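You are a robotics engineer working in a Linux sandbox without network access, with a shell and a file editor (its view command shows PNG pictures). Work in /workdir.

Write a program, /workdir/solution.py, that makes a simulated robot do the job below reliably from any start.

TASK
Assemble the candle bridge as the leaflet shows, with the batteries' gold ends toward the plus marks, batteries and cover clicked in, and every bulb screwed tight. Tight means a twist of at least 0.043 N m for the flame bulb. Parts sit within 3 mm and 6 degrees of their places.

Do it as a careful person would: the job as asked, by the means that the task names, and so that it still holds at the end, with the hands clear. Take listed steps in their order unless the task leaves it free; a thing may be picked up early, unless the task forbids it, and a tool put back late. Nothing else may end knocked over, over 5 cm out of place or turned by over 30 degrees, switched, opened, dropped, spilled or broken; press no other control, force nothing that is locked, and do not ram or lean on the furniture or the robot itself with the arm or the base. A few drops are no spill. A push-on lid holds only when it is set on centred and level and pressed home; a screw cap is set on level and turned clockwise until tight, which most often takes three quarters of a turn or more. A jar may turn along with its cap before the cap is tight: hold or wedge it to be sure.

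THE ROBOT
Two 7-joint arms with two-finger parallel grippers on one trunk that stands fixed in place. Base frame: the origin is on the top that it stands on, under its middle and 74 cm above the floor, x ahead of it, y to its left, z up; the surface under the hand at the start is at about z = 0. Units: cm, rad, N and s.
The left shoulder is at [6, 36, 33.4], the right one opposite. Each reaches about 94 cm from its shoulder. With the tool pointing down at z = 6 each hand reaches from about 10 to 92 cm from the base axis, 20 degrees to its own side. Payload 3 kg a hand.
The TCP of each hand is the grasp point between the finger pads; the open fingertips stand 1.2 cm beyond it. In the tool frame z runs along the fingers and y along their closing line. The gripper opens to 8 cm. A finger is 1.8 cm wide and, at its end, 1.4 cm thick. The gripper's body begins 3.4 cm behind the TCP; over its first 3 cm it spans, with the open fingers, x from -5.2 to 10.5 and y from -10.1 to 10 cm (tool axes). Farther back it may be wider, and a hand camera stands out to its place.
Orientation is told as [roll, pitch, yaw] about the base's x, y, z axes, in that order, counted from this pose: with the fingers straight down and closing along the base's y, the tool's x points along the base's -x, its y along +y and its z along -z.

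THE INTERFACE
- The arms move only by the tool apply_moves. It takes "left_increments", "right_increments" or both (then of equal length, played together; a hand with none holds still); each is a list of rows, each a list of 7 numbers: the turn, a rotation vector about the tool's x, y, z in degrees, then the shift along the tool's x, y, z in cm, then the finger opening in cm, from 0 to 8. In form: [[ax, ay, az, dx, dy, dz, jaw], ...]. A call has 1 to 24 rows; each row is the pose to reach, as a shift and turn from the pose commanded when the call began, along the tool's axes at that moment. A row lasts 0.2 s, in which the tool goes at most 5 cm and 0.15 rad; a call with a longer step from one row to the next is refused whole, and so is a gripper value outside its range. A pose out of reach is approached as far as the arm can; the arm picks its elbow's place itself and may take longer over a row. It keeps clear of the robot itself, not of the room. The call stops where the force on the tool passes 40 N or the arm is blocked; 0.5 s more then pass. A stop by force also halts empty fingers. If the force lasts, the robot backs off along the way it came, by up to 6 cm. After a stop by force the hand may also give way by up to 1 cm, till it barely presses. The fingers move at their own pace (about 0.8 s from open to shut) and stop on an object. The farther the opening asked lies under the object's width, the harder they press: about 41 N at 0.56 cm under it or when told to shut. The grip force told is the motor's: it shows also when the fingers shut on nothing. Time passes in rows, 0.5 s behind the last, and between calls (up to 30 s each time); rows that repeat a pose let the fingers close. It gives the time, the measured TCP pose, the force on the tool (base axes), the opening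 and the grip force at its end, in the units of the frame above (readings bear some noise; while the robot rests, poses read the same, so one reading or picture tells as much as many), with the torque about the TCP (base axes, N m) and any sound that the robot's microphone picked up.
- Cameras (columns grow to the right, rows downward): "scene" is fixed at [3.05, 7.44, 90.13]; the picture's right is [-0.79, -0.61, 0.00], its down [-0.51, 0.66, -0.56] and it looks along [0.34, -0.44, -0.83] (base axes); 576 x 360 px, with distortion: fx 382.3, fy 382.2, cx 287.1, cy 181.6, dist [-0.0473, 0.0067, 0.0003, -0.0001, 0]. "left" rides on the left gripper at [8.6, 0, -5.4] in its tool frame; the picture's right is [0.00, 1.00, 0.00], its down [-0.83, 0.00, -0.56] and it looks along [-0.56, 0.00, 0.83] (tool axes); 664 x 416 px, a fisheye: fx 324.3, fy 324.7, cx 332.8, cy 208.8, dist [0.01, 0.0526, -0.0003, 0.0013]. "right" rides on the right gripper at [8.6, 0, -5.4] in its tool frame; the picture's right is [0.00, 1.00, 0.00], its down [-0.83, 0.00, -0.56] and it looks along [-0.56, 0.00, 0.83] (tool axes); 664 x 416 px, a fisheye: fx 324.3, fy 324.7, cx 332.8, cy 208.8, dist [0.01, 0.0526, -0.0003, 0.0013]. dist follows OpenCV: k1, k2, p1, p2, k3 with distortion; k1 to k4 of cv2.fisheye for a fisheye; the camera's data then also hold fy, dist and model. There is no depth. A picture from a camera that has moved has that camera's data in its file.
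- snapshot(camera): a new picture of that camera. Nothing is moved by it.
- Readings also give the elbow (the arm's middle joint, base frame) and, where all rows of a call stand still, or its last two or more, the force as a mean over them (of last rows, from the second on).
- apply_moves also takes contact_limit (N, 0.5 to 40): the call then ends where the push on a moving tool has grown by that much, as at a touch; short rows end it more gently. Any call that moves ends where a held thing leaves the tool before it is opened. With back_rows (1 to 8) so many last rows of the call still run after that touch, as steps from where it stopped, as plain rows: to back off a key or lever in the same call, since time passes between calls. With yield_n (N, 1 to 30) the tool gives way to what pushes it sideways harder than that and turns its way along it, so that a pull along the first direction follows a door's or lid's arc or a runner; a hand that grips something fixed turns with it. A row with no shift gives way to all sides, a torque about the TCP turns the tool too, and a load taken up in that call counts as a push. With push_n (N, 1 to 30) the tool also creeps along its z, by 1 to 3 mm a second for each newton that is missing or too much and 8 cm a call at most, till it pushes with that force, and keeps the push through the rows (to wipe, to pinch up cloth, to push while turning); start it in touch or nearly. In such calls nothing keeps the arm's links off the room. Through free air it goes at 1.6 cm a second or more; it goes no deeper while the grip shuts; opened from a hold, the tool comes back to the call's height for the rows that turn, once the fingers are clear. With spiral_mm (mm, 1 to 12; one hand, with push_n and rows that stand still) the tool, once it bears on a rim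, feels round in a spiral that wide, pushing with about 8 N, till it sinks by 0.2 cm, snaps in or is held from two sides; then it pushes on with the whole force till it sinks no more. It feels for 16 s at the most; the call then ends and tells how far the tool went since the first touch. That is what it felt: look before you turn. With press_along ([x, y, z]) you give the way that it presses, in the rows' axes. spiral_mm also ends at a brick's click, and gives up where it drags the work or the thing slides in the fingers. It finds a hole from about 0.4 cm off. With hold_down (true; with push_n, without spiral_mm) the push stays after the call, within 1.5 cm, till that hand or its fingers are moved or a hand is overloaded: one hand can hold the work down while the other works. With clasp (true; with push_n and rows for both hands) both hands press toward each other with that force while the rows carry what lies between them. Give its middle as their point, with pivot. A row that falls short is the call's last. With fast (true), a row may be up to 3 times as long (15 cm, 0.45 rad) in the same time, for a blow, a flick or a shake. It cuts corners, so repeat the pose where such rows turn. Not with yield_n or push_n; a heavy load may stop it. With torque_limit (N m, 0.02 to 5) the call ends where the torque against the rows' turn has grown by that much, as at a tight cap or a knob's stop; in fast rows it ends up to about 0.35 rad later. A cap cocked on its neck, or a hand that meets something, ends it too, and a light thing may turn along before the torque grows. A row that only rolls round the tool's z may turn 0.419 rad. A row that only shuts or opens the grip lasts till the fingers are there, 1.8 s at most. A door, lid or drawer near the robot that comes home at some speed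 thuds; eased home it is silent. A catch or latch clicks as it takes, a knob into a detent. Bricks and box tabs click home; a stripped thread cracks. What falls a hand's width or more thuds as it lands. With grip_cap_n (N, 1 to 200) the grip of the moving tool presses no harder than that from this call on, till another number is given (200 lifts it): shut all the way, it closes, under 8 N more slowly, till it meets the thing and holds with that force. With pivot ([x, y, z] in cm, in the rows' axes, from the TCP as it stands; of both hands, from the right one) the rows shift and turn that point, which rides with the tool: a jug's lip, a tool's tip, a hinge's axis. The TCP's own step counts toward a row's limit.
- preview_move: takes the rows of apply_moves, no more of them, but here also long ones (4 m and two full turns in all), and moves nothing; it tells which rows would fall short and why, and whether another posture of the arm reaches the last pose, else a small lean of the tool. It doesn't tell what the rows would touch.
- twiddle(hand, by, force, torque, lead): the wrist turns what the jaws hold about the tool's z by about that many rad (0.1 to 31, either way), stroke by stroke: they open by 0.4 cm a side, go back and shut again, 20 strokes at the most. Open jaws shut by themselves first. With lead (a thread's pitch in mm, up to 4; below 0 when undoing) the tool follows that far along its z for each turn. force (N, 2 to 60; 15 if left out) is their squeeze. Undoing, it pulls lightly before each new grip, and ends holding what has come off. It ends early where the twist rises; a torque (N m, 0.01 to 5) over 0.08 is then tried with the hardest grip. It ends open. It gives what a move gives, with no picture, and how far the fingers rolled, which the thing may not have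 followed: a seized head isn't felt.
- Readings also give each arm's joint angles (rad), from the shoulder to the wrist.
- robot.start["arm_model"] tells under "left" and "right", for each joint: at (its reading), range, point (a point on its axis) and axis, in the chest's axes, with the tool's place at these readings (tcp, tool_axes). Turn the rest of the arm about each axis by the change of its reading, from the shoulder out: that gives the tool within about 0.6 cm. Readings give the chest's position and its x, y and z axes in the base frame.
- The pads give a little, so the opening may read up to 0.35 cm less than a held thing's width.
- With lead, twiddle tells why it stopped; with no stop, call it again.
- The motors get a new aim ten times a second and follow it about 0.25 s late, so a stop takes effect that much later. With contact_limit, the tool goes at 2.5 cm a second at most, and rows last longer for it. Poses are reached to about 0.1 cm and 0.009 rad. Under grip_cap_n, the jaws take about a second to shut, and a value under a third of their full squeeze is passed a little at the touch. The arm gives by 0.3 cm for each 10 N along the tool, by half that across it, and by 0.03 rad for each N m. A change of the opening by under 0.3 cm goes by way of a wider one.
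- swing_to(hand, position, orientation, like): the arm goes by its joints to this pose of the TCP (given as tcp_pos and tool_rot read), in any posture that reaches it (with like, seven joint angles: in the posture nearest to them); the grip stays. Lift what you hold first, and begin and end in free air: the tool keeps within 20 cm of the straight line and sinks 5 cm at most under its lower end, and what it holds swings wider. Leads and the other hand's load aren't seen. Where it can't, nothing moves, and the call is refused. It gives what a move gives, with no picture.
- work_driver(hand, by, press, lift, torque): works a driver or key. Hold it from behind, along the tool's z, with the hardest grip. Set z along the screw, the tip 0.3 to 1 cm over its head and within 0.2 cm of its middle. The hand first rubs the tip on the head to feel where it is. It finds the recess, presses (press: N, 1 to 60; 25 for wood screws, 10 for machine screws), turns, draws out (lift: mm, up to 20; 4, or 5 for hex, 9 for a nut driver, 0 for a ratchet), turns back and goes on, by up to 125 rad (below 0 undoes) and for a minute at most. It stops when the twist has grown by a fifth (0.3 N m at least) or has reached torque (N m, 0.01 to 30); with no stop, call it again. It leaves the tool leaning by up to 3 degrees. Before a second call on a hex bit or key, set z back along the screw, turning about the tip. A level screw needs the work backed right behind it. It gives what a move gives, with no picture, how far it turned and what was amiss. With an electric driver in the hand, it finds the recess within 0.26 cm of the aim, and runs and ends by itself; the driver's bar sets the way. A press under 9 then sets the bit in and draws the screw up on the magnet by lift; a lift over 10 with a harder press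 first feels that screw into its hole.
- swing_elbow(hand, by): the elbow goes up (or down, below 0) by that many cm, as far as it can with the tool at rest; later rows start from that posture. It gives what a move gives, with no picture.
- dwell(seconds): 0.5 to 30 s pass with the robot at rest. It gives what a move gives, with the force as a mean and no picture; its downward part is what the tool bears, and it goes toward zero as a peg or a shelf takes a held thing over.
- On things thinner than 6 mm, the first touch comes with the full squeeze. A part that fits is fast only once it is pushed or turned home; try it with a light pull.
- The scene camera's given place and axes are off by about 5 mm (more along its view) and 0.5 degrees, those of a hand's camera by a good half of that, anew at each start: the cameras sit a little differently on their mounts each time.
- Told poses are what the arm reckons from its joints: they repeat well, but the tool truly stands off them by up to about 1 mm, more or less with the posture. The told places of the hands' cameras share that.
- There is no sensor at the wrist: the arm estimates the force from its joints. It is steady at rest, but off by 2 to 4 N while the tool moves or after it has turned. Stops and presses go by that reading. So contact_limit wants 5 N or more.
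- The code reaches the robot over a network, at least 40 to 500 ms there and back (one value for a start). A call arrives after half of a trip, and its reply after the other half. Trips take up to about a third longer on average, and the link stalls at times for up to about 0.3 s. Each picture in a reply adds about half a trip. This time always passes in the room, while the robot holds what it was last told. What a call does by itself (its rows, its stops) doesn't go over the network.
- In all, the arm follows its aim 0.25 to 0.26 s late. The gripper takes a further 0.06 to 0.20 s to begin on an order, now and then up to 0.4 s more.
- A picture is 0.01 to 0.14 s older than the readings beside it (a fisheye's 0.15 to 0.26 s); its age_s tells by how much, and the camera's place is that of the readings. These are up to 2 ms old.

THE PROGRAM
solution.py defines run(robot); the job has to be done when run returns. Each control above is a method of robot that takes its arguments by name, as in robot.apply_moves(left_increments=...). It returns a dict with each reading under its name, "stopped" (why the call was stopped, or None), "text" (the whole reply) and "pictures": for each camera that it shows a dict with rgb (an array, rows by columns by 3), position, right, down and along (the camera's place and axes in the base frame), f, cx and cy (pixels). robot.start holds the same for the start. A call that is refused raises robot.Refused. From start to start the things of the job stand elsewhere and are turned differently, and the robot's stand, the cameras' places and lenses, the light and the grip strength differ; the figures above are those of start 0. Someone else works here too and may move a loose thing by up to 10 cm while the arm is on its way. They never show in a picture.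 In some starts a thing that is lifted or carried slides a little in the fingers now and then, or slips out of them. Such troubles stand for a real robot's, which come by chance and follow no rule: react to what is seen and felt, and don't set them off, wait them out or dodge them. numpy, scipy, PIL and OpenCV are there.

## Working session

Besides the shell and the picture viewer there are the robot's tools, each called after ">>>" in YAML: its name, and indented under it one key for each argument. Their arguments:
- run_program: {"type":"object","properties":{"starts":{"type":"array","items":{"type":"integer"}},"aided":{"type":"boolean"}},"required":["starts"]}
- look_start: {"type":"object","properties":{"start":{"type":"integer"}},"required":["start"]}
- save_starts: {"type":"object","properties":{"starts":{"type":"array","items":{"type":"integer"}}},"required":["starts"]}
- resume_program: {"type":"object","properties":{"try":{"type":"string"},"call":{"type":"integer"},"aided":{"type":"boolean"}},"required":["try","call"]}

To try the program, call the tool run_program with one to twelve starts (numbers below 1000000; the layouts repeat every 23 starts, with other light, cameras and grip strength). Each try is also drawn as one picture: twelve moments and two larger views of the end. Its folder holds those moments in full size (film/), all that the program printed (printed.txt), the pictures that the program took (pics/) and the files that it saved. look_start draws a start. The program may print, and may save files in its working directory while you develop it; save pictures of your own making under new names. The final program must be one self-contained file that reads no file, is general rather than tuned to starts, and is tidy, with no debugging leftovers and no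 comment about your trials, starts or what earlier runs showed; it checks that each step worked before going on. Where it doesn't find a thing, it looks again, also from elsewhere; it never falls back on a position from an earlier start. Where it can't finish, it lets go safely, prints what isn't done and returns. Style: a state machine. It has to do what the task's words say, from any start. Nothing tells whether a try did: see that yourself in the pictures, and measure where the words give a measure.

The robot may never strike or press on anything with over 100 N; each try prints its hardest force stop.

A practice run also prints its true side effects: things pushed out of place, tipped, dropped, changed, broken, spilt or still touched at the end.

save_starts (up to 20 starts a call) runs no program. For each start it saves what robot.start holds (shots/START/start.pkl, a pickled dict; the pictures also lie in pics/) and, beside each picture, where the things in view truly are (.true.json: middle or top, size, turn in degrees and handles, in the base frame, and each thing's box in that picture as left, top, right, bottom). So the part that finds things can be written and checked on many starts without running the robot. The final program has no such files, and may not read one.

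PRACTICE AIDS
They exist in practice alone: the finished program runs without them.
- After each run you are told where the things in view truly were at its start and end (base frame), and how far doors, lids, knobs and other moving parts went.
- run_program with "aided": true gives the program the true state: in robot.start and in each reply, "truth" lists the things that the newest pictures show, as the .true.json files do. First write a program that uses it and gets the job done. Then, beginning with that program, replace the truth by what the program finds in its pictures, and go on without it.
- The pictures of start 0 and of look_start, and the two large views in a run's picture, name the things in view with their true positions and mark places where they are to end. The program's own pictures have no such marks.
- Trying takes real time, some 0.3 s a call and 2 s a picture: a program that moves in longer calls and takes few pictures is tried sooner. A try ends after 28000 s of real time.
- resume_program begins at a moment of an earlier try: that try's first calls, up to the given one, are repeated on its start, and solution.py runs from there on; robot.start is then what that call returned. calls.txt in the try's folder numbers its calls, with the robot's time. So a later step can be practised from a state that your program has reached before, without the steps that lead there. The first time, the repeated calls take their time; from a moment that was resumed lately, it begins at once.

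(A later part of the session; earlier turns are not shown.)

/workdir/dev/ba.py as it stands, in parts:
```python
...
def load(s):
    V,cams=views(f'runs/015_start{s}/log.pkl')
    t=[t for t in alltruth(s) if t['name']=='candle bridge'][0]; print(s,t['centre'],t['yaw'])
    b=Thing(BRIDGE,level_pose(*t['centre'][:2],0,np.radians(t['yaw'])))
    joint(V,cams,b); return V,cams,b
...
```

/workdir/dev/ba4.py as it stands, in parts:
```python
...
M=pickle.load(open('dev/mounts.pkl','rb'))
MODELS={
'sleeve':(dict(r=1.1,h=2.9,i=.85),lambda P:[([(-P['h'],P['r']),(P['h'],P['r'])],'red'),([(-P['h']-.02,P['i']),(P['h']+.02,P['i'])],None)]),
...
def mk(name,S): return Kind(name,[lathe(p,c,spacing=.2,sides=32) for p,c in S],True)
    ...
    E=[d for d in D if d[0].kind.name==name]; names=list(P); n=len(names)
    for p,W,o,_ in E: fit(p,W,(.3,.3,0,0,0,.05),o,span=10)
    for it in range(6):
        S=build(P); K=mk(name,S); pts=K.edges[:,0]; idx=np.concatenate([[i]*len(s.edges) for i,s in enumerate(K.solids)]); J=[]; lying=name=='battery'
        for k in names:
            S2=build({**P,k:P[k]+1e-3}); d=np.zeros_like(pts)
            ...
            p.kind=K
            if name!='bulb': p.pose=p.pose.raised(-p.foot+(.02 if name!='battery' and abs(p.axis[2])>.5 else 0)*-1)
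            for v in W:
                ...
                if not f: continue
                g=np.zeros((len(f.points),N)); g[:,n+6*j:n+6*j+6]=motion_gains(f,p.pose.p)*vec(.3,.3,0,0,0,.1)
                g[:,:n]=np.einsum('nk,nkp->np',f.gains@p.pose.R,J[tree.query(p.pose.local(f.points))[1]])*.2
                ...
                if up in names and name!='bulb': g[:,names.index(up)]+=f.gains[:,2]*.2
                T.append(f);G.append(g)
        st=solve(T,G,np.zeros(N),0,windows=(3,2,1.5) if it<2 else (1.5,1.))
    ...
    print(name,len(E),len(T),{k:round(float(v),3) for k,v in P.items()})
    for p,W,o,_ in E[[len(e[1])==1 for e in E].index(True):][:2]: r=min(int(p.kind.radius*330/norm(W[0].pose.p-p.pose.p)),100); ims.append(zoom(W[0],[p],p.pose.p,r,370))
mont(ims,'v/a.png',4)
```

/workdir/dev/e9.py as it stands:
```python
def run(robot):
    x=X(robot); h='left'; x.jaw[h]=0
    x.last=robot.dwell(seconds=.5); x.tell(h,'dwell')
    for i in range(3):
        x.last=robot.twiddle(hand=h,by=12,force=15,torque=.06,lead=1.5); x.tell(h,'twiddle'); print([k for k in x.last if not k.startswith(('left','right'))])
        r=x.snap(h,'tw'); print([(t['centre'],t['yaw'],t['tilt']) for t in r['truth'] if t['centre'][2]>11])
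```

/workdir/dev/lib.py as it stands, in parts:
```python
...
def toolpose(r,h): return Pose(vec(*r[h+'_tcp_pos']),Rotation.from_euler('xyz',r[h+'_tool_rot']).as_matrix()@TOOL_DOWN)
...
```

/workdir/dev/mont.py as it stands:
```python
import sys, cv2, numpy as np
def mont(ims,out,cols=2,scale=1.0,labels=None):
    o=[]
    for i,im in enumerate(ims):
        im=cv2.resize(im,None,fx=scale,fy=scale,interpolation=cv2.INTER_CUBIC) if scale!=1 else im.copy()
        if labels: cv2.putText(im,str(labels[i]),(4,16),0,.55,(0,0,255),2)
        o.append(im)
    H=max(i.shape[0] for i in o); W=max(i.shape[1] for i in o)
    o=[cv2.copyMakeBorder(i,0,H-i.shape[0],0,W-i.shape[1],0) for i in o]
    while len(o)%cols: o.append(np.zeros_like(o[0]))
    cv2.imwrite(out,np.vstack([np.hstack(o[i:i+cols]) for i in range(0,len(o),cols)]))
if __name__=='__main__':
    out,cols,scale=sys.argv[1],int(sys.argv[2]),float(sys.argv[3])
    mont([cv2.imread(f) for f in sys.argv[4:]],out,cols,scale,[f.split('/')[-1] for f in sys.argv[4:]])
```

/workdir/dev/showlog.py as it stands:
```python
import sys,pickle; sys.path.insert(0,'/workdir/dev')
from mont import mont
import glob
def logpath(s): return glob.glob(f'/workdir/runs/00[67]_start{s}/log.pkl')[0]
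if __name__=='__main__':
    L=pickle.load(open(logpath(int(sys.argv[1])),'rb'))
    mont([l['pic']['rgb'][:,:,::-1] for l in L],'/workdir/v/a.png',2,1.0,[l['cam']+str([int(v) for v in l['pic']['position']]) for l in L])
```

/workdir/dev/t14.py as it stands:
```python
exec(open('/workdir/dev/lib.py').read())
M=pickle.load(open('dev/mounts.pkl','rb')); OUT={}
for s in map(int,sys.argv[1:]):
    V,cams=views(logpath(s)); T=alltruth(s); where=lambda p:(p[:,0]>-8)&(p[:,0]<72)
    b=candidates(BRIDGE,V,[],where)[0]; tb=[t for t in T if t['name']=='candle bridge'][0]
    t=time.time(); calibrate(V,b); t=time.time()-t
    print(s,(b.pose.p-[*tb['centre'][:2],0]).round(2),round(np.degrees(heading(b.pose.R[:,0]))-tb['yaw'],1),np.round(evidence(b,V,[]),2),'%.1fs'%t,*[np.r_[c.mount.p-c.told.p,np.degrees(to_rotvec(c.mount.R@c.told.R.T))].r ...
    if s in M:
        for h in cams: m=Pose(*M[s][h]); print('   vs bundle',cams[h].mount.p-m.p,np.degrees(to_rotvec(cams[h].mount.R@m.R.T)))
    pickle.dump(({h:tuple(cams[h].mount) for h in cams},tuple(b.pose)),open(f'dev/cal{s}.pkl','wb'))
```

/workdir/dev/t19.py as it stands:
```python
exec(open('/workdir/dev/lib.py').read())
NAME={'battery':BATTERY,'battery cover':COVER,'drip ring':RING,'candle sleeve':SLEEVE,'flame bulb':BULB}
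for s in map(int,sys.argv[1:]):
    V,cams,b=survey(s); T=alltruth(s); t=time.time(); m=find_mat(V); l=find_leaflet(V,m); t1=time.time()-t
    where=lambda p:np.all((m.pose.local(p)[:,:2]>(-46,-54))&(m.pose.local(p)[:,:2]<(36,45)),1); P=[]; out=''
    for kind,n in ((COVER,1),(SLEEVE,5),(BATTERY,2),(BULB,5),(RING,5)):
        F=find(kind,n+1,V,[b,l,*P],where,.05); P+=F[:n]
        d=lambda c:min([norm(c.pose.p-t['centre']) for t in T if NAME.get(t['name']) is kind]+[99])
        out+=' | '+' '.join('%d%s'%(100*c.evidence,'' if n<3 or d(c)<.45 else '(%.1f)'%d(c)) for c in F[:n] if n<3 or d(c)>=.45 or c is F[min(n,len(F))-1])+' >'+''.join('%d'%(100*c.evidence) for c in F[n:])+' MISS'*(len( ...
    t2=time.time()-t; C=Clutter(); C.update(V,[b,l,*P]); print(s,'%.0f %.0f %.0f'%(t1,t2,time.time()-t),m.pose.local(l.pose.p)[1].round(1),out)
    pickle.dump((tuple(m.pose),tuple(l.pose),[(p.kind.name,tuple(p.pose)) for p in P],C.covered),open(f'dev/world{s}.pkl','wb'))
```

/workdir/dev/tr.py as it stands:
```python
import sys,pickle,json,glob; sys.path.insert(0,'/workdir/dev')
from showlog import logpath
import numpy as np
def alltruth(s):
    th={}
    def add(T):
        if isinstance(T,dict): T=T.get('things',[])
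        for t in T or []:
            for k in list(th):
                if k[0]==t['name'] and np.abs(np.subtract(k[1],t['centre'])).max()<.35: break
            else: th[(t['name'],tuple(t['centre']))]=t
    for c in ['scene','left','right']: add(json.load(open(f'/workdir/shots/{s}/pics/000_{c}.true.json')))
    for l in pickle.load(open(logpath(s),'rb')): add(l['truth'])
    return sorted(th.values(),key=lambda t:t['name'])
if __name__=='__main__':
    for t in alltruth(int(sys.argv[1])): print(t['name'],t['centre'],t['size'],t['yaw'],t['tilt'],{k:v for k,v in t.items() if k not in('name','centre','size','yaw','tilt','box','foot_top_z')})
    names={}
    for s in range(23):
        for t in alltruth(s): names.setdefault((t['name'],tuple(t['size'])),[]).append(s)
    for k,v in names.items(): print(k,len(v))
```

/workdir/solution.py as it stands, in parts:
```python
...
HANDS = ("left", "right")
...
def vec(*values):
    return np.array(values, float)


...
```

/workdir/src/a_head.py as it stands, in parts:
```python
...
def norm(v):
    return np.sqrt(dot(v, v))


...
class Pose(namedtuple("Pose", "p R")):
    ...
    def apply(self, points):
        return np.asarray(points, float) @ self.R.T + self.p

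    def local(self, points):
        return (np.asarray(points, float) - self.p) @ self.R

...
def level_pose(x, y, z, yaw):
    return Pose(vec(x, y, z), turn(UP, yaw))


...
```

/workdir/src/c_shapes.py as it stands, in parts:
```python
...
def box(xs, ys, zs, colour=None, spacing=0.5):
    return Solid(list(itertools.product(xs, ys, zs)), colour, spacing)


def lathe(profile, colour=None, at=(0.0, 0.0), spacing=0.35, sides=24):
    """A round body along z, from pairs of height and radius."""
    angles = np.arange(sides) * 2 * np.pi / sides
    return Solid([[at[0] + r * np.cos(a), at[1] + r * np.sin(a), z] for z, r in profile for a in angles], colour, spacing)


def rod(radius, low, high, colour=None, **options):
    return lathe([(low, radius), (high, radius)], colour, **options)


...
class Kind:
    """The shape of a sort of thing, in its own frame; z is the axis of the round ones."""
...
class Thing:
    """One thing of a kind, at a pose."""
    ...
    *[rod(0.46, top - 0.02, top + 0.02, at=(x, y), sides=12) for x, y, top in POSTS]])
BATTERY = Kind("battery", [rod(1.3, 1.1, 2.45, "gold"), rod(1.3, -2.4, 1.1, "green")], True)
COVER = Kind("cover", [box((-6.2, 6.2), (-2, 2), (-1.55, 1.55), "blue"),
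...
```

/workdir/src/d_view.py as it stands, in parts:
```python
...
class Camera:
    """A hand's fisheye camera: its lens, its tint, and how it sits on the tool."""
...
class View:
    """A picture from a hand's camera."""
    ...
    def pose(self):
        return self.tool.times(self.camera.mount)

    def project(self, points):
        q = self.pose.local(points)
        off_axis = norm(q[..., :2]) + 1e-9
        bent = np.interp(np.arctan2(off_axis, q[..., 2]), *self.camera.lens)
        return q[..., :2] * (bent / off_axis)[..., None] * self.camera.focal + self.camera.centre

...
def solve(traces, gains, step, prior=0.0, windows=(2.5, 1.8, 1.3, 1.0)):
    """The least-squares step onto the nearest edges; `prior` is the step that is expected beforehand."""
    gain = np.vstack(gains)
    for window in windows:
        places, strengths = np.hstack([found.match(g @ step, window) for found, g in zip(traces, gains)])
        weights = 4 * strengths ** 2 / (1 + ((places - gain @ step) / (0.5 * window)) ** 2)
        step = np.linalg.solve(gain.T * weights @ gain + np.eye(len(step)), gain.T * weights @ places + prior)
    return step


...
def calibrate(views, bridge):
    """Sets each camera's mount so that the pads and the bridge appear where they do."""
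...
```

View /workdir/v/a.png

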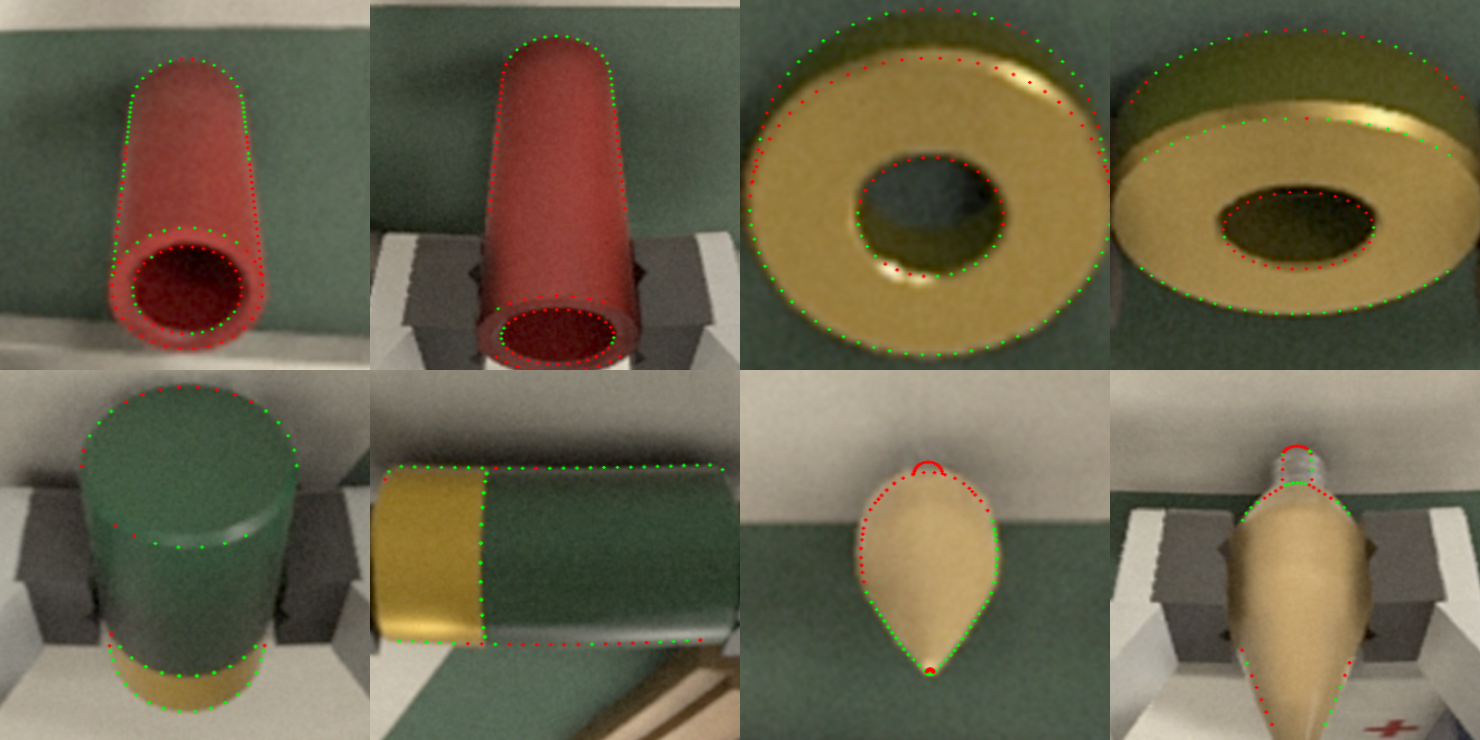

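```bash
cd /workdir && python3 - <<'EOF'
s=open('dev/ba4.py').read()
a=s.index('MODELS={'); b=s.index('def mk(')
s=s[:a]+'''def ch(P,lo,hi,a=1,b=1): return ([(lo,P['r']-P['c']),(lo+P['c'],P['r'])] if a else [(lo,P['r'])])+([(hi-P['c'],P['r']),(hi,P['r']-P['c'])] if b else [(hi,P['r'])])
MODELS={
'sleeve':(dict(r=1.1,i=.8,ih=2.91,c=.05),lambda P:[(ch(P,-2.9,2.9),'red'),([(-P['ih'],P['i']),(P['ih'],P['i'])],None)]),
'drip ring':(dict(r=2.,h=.55,i=.8,c=.12),lambda P:[(ch(P,-P['h'],P['h']),'gold'),([(-P['h']-.01,P['i']),(P['h']+.01,P['i'])],None)]),
'battery':(dict(r=1.3,h=2.42,b=.97,c=.12),lambda P:[(ch(P,P['b'],P['h'],0,1),'gold'),(ch(P,-P['h'],P['b'],1,0),'green')]),
'bulb':(dict(a=.45,b=.85,c=1.0,d=1.03,e=.95,f=.65,g=.37,t=2.65,s=.4,z=-1.6),lambda P:[([(P['z'],P['a']),(-1.1,P['b']),(-.6,P['c']),(-.1,P['d']),(.5,P['e']),(1.3,P['f']),(2.0,P['g']),(P['t'],.06)],'amber'),([(-2.6,P['s']),(P['z'],P['s'])],None)])}
'''+s[b:]
s=s.replace("ims=[]\n","""        D+=[(Thing(RING,level_pose(38.2,11.5,11.99,0)),[W[12][3]],[],True),(Thing(SLEEVE,level_pose(37.9,11.55,16.96-5.53+2.9,0)),[W[12][9]],[],True),(Thing(BULB,level_pose(37.95,11.6,14.25-.21,0)),[W[12][14]],[],True),(Thing(BULB,level_pose(37.9,11.6,12.0,0)),W[13][1:3],[],True)]
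ims=[]
""").replace("if name!='bulb': p.pose=","if name!='bulb' and not _: p.pose=").replace("(.02 if","(.01 if").replace("vec(.3,.3,0,0,0,.1)","vec(.3,.3,0,.01,.01,.1)")
s=s.replace("E[[len(e[1])==1 for e in E].index(True):][:2]","E[-2:]").replace("T.append(f);G.append(g)","T+=[f]*(1+3*(len(W)<3));G+=[g]*(1+3*(len(W)<3))")
s=s.replace("    for p,W,o,_ in E[-2:]","""    for p,W,o,_ in E:
        if len(W)<3:
            q=Thing(K,p.pose); fit(q,W,(.3,.3,.3,.02,.02,.05),o,rough=False); print('   in hand',W[0].tool.local(p.pose.p),'free fit moves it by',q.pose.p-p.pose.p,q.axis)
    for p,W,o,_ in E[-2:]""")
open('dev/ba4.py','w').write(s)
EOF
export OMP_NUM_THREADS=1 OPENBLAS_NUM_THREADS=1; python3 dev/ba4.py
```

```text
sleeve 8 66 {'r': 1.102, 'i': 0.795, 'ih': 2.866, 'c': 0.004}
   in hand [-0.127 -0.139  9.135] free fit moves it by [-0.207 -0.01   0.327] [-0.018  0.001  1.   ]
   in hand [0.082 0.029 2.597] free fit moves it by [-0.243 -0.023  0.15 ] [-0.025  0.002  1.   ]
   in hand [0.023 0.012 2.63 ] free fit moves it by [-0.209  0.029  0.125] [ 0.004 -0.002  1.   ]
drip ring 6 36 {'r': 1.948, 'h': 0.531, 'i': 0.798, 'c': 0.017}
   in hand [ 0.049 -0.025  7.384] free fit moves it by [-0.013 -0.     0.016] [-0.028  0.014  1.   ]
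   in hand [-0.175  0.003  0.834] free fit moves it by [-0.014 -0.     0.006] [-0.021 -0.001  1.   ]
   in hand [-0.187  0.006  0.85 ] free fit moves it by [-0.067  0.008  0.047] [-0.009  0.004  1.   ]
battery 4 24 {'r': 1.286, 'h': 2.389, 'b': 0.959, 'c': 0.061}
   in hand [-0.143  0.126  8.693] free fit moves it by [-0.021 -0.02   0.092] [0.911 0.412 0.006]
   in hand [-0.072  0.003  0.316] free fit moves it by [-0.044 -0.019  0.036] [0.916 0.401 0.004]
   in hand [0.035 0.054 0.641] free fit moves it by [ 0.001 -0.026  0.02 ] [0.914 0.405 0.007]
bulb 10 90 {'a': 0.554, 'b': 0.831, 'c': 1.008, 'd': 1.012, 'e': 0.962, 'f': 0.67, 'g': 0.39, 't': 2.678, 's': 0.302, 'z': -1.508}
   in hand [0.05  0.011 8.46 ] free fit moves it by [-0.151 -0.008  0.239] [0.003 0.007 1.   ]
   in hand [0.021 0.003 0.21 ] free fit moves it by [ 0.015  0.003 -0.007] [ 0.122 -0.013  0.992]
   in hand [0.003 0.008 0.21 ] free fit moves it by [-0.029  0.002  0.025] [ 0.132 -0.026  0.991]
   in hand [-0.078  0.003  0.23 ] free fit moves it by [0.026 0.05  0.044] [-0.062 -0.141  0.988]
```

View /workdir/v/a.png

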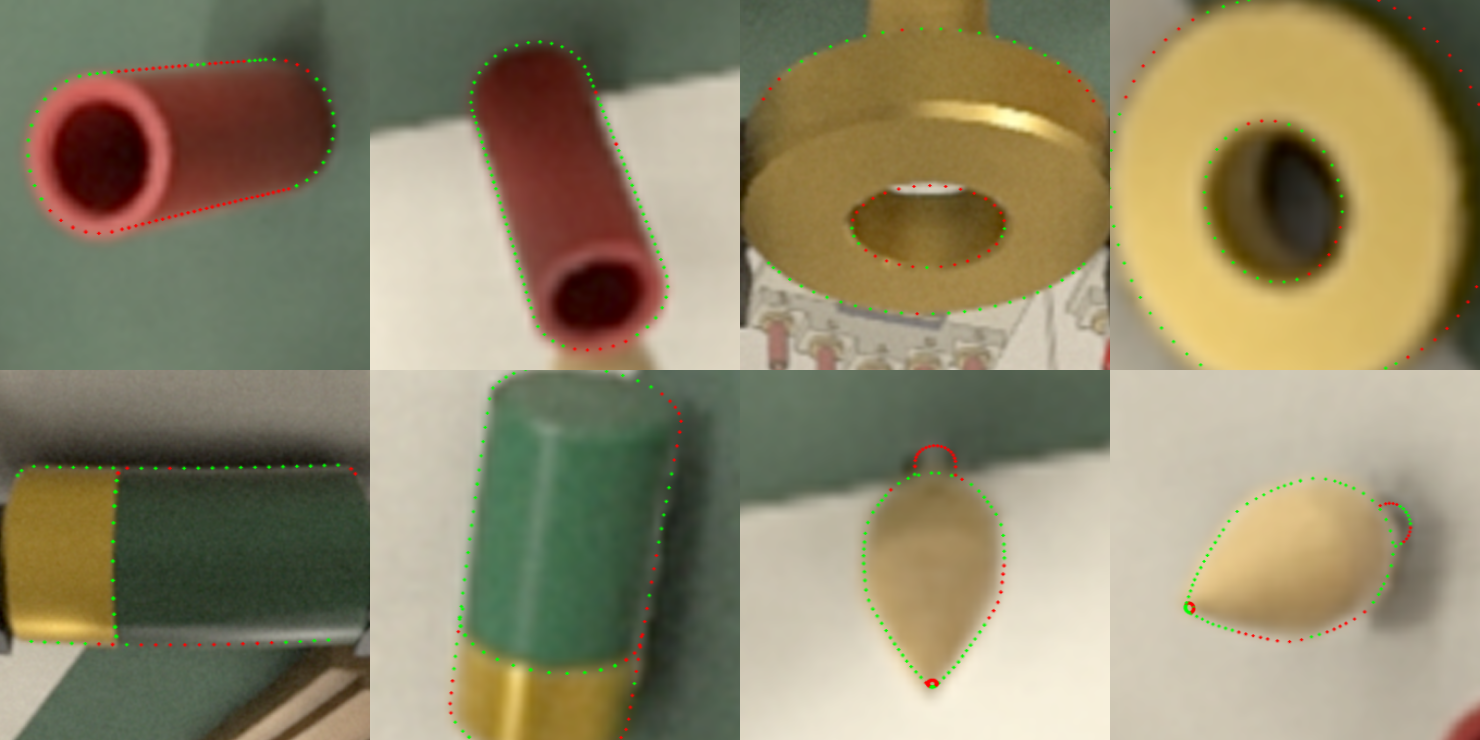

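```bash
cd /workdir && python3 - <<'EOF'
s=open('src/c_shapes.py').read()
a=s.index('BATTERY = Kind')
s=s[:a]+'''BATTERY = Kind("battery", [rod(1.29, 0.96, 2.39, "gold"), rod(1.29, -2.39, 0.96, "green")], True)
COVER = Kind("cover", [box((-6.2, 6.2), (-2, 2), (-1.55, 1.55), "blue"),
                       box((-6.0, 6.0), (-0.42, 0.42), (1.5, 1.58), "gold")])
RING = Kind("drip ring", [rod(1.95, -0.53, 0.53, "gold", sides=32), rod(0.8, -0.55, 0.55)], True)
SLEEVE = Kind("sleeve", [rod(1.1, -2.9, 2.9, "red"), rod(0.8, -2.92, 2.92)], True)
BULB = Kind("bulb", [lathe([(-1.5, 0.55), (-1.1, 0.84), (-0.6, 1.0), (-0.1, 1.02), (0.5, 0.96), (1.3, 0.68), (2.0, 0.38),
                            (2.65, 0.06)], "amber", spacing=0.3, sides=20),
                     rod(0.38, -2.6, -1.5, sides=12)], True)
'''
open('src/c_shapes.py','w').write(s)
s=open('src/d_view.py').read()
s=s.replace('''    gain = np.vstack(gains)
''','''    gain = np.vstack(gains)
    trust = np.concatenate([np.full(len(g), 4 / (1 + len(g) / 40)) for g in gains])
''').replace("weights = 4 * strengths","weights = trust * strengths")
open('src/d_view.py','w').write(s)
EOF
cat dev/e9.py; cut -c1-420 runs/013_start20/printed.txt | head -30; cat runs/013_start20/calls.txt | tail -9 | cut -c1-200; python3 - <<'EOF'
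import pickle
d=pickle.load(open('/workdir/shots/0/start.pkl','rb')); print(d['arm_model']['right']['range'])
EOF
```

```text
def run(robot):
    x=X(robot); h='left'; x.jaw[h]=0
    x.last=robot.dwell(seconds=.5); x.tell(h,'dwell')
    for i in range(3):
        x.last=robot.twiddle(hand=h,by=12,force=15,torque=.06,lead=1.5); x.tell(h,'twiddle'); print([k for k in x.last if not k.startswith(('left','right'))])
        r=x.snap(h,'tw'); print([(t['centre'],t['yaw'],t['tilt']) for t in r['truth'] if t['centre'][2]>11])
#1 dwell t=143.0 p=[37.97, 11.49, 12.74] r=[-0.002, 0.005, -0.091] F=[-0.1, 0.3, 1.8] T=[0.04, 0.13, 0.09] o=1.89 g=14.9  
#2 twiddle t=203.9 p=[37.88, 11.52, 12.53] r=[-0.002, 0.001, -0.782] F=[1.8, -0.4, 0.5] T=[0.07, 0.26, -0.19] o=3.09 g=0.1  ['fingers rolled: 6.999', 'strokes: 10']
['stopped', 'text', 'clock', 'chest position', 'chest axes', 'stops so far', 'fingers rolled', 'strokes', 'truth', 'pictures']
#3 snap 0 tw 
[([37.9, 11.6, 12.4], -90.0, 0)]
#4 twiddle t=262.2 p=[37.86, 11.49, 12.23] r=[-0.007, 0.0, -1.995] F=[0.7, 0.7, 1.6] T=[0.0, -0.13, -0.39] o=3.09 g=0.0 the twist at the wrist rose to the torque asked for ['fingers rolled: 11.205', 'strokes: 8', 'stopped: the twist at the wrist rose to the torque asked for']
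['stopped', 'text', 'clock', 'chest position', 'chest axes', 'stops so far', 'fingers rolled', 'strokes', 'truth', 'pictures']
#5 snap 1 tw 
[([37.9, 11.6, 12.0], -39.0, 0)]
#6 twiddle t=275.0 p=[37.87, 11.49, 12.21] r=[-0.007, 0.0, -2.046] F=[-0.6, -0.2, 2.0] T=[0.1, -0.18, -0.42] o=3.09 g=0.0 the twist at the wrist rose to the torque asked for ['fingers rolled: 0.035', 'strokes: 2', 'stopped: the twist at the wrist rose to the torque asked for']
['stopped', 'text', 'clock', 'chest position', 'chest axes', 'stops so far', 'fingers rolled', 'strokes', 'truth', 'pictures']
#7 snap 2 tw 
[([37.9, 11.6, 12.0], -41.0, 0)]
109 141.7 s apply_moves
110 141.8 s snapshot
111 143.0 s dwell
112 203.9 s twiddle
113 204.0 s snapshot
114 262.2 s twiddle
115 262.3 s snapshot
116 275.0 s twiddle
117 275.1 s snapshot
[[-2.86234, 2.86234], [-1.72788, 1.72788], [-2.86234, 2.86234], [0.10472, 3.03687], [-2.86234, 2.86234], [-0.57596, 3.12414], [-3.64774, 2.07694]]
```

```bash
cd /workdir && python3 - <<'EOF'
exec(open('/workdir/dev/lib.py').read())
ims=[];lab=[]
for s in range(23):
    d=pickle.load(open(f'shots/{s}/start.pkl','rb'))
    for c,h in (('left','right'),('right','left')):
        cam=Camera(d['pictures'][c],toolpose(d,c)); v=View(d['pictures'][c]['rgb'],cam,toolpose(d,c),8); t=toolpose(d,h); p=t.apply([6,0,-6]); u=v.project(p)
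        if 40<u[0]<624 and 30<u[1]<390: print(s,c,u.round(),norm(p-v.pose.p).round())
    P=d['pictures']['scene']; R=np.array([P['right'],P['down'],P['along']])
    for h in HANDS:
        t=toolpose(d,h); q=R@(t.apply([4,0,-6])-P['position']); u=q[:2]/q[2]*P['f']+(P['cx'],P['cy'])
        if 50<u[0]<526 and 50<u[1]<310 and len(ims)<12 and q[2]<70:
            x,y=u.astype(int); ims.append(cv2.resize(P['rgb'][y-50:y+50,x-50:x+50,::-1],None,fx=3,fy=3,interpolation=cv2.INTER_CUBIC)); lab.append(f'{s}{h} {q[2]:.0f}')
mont(ims,'v/a.png',5,1,lab)
EOF
```

```text
(no output)
```

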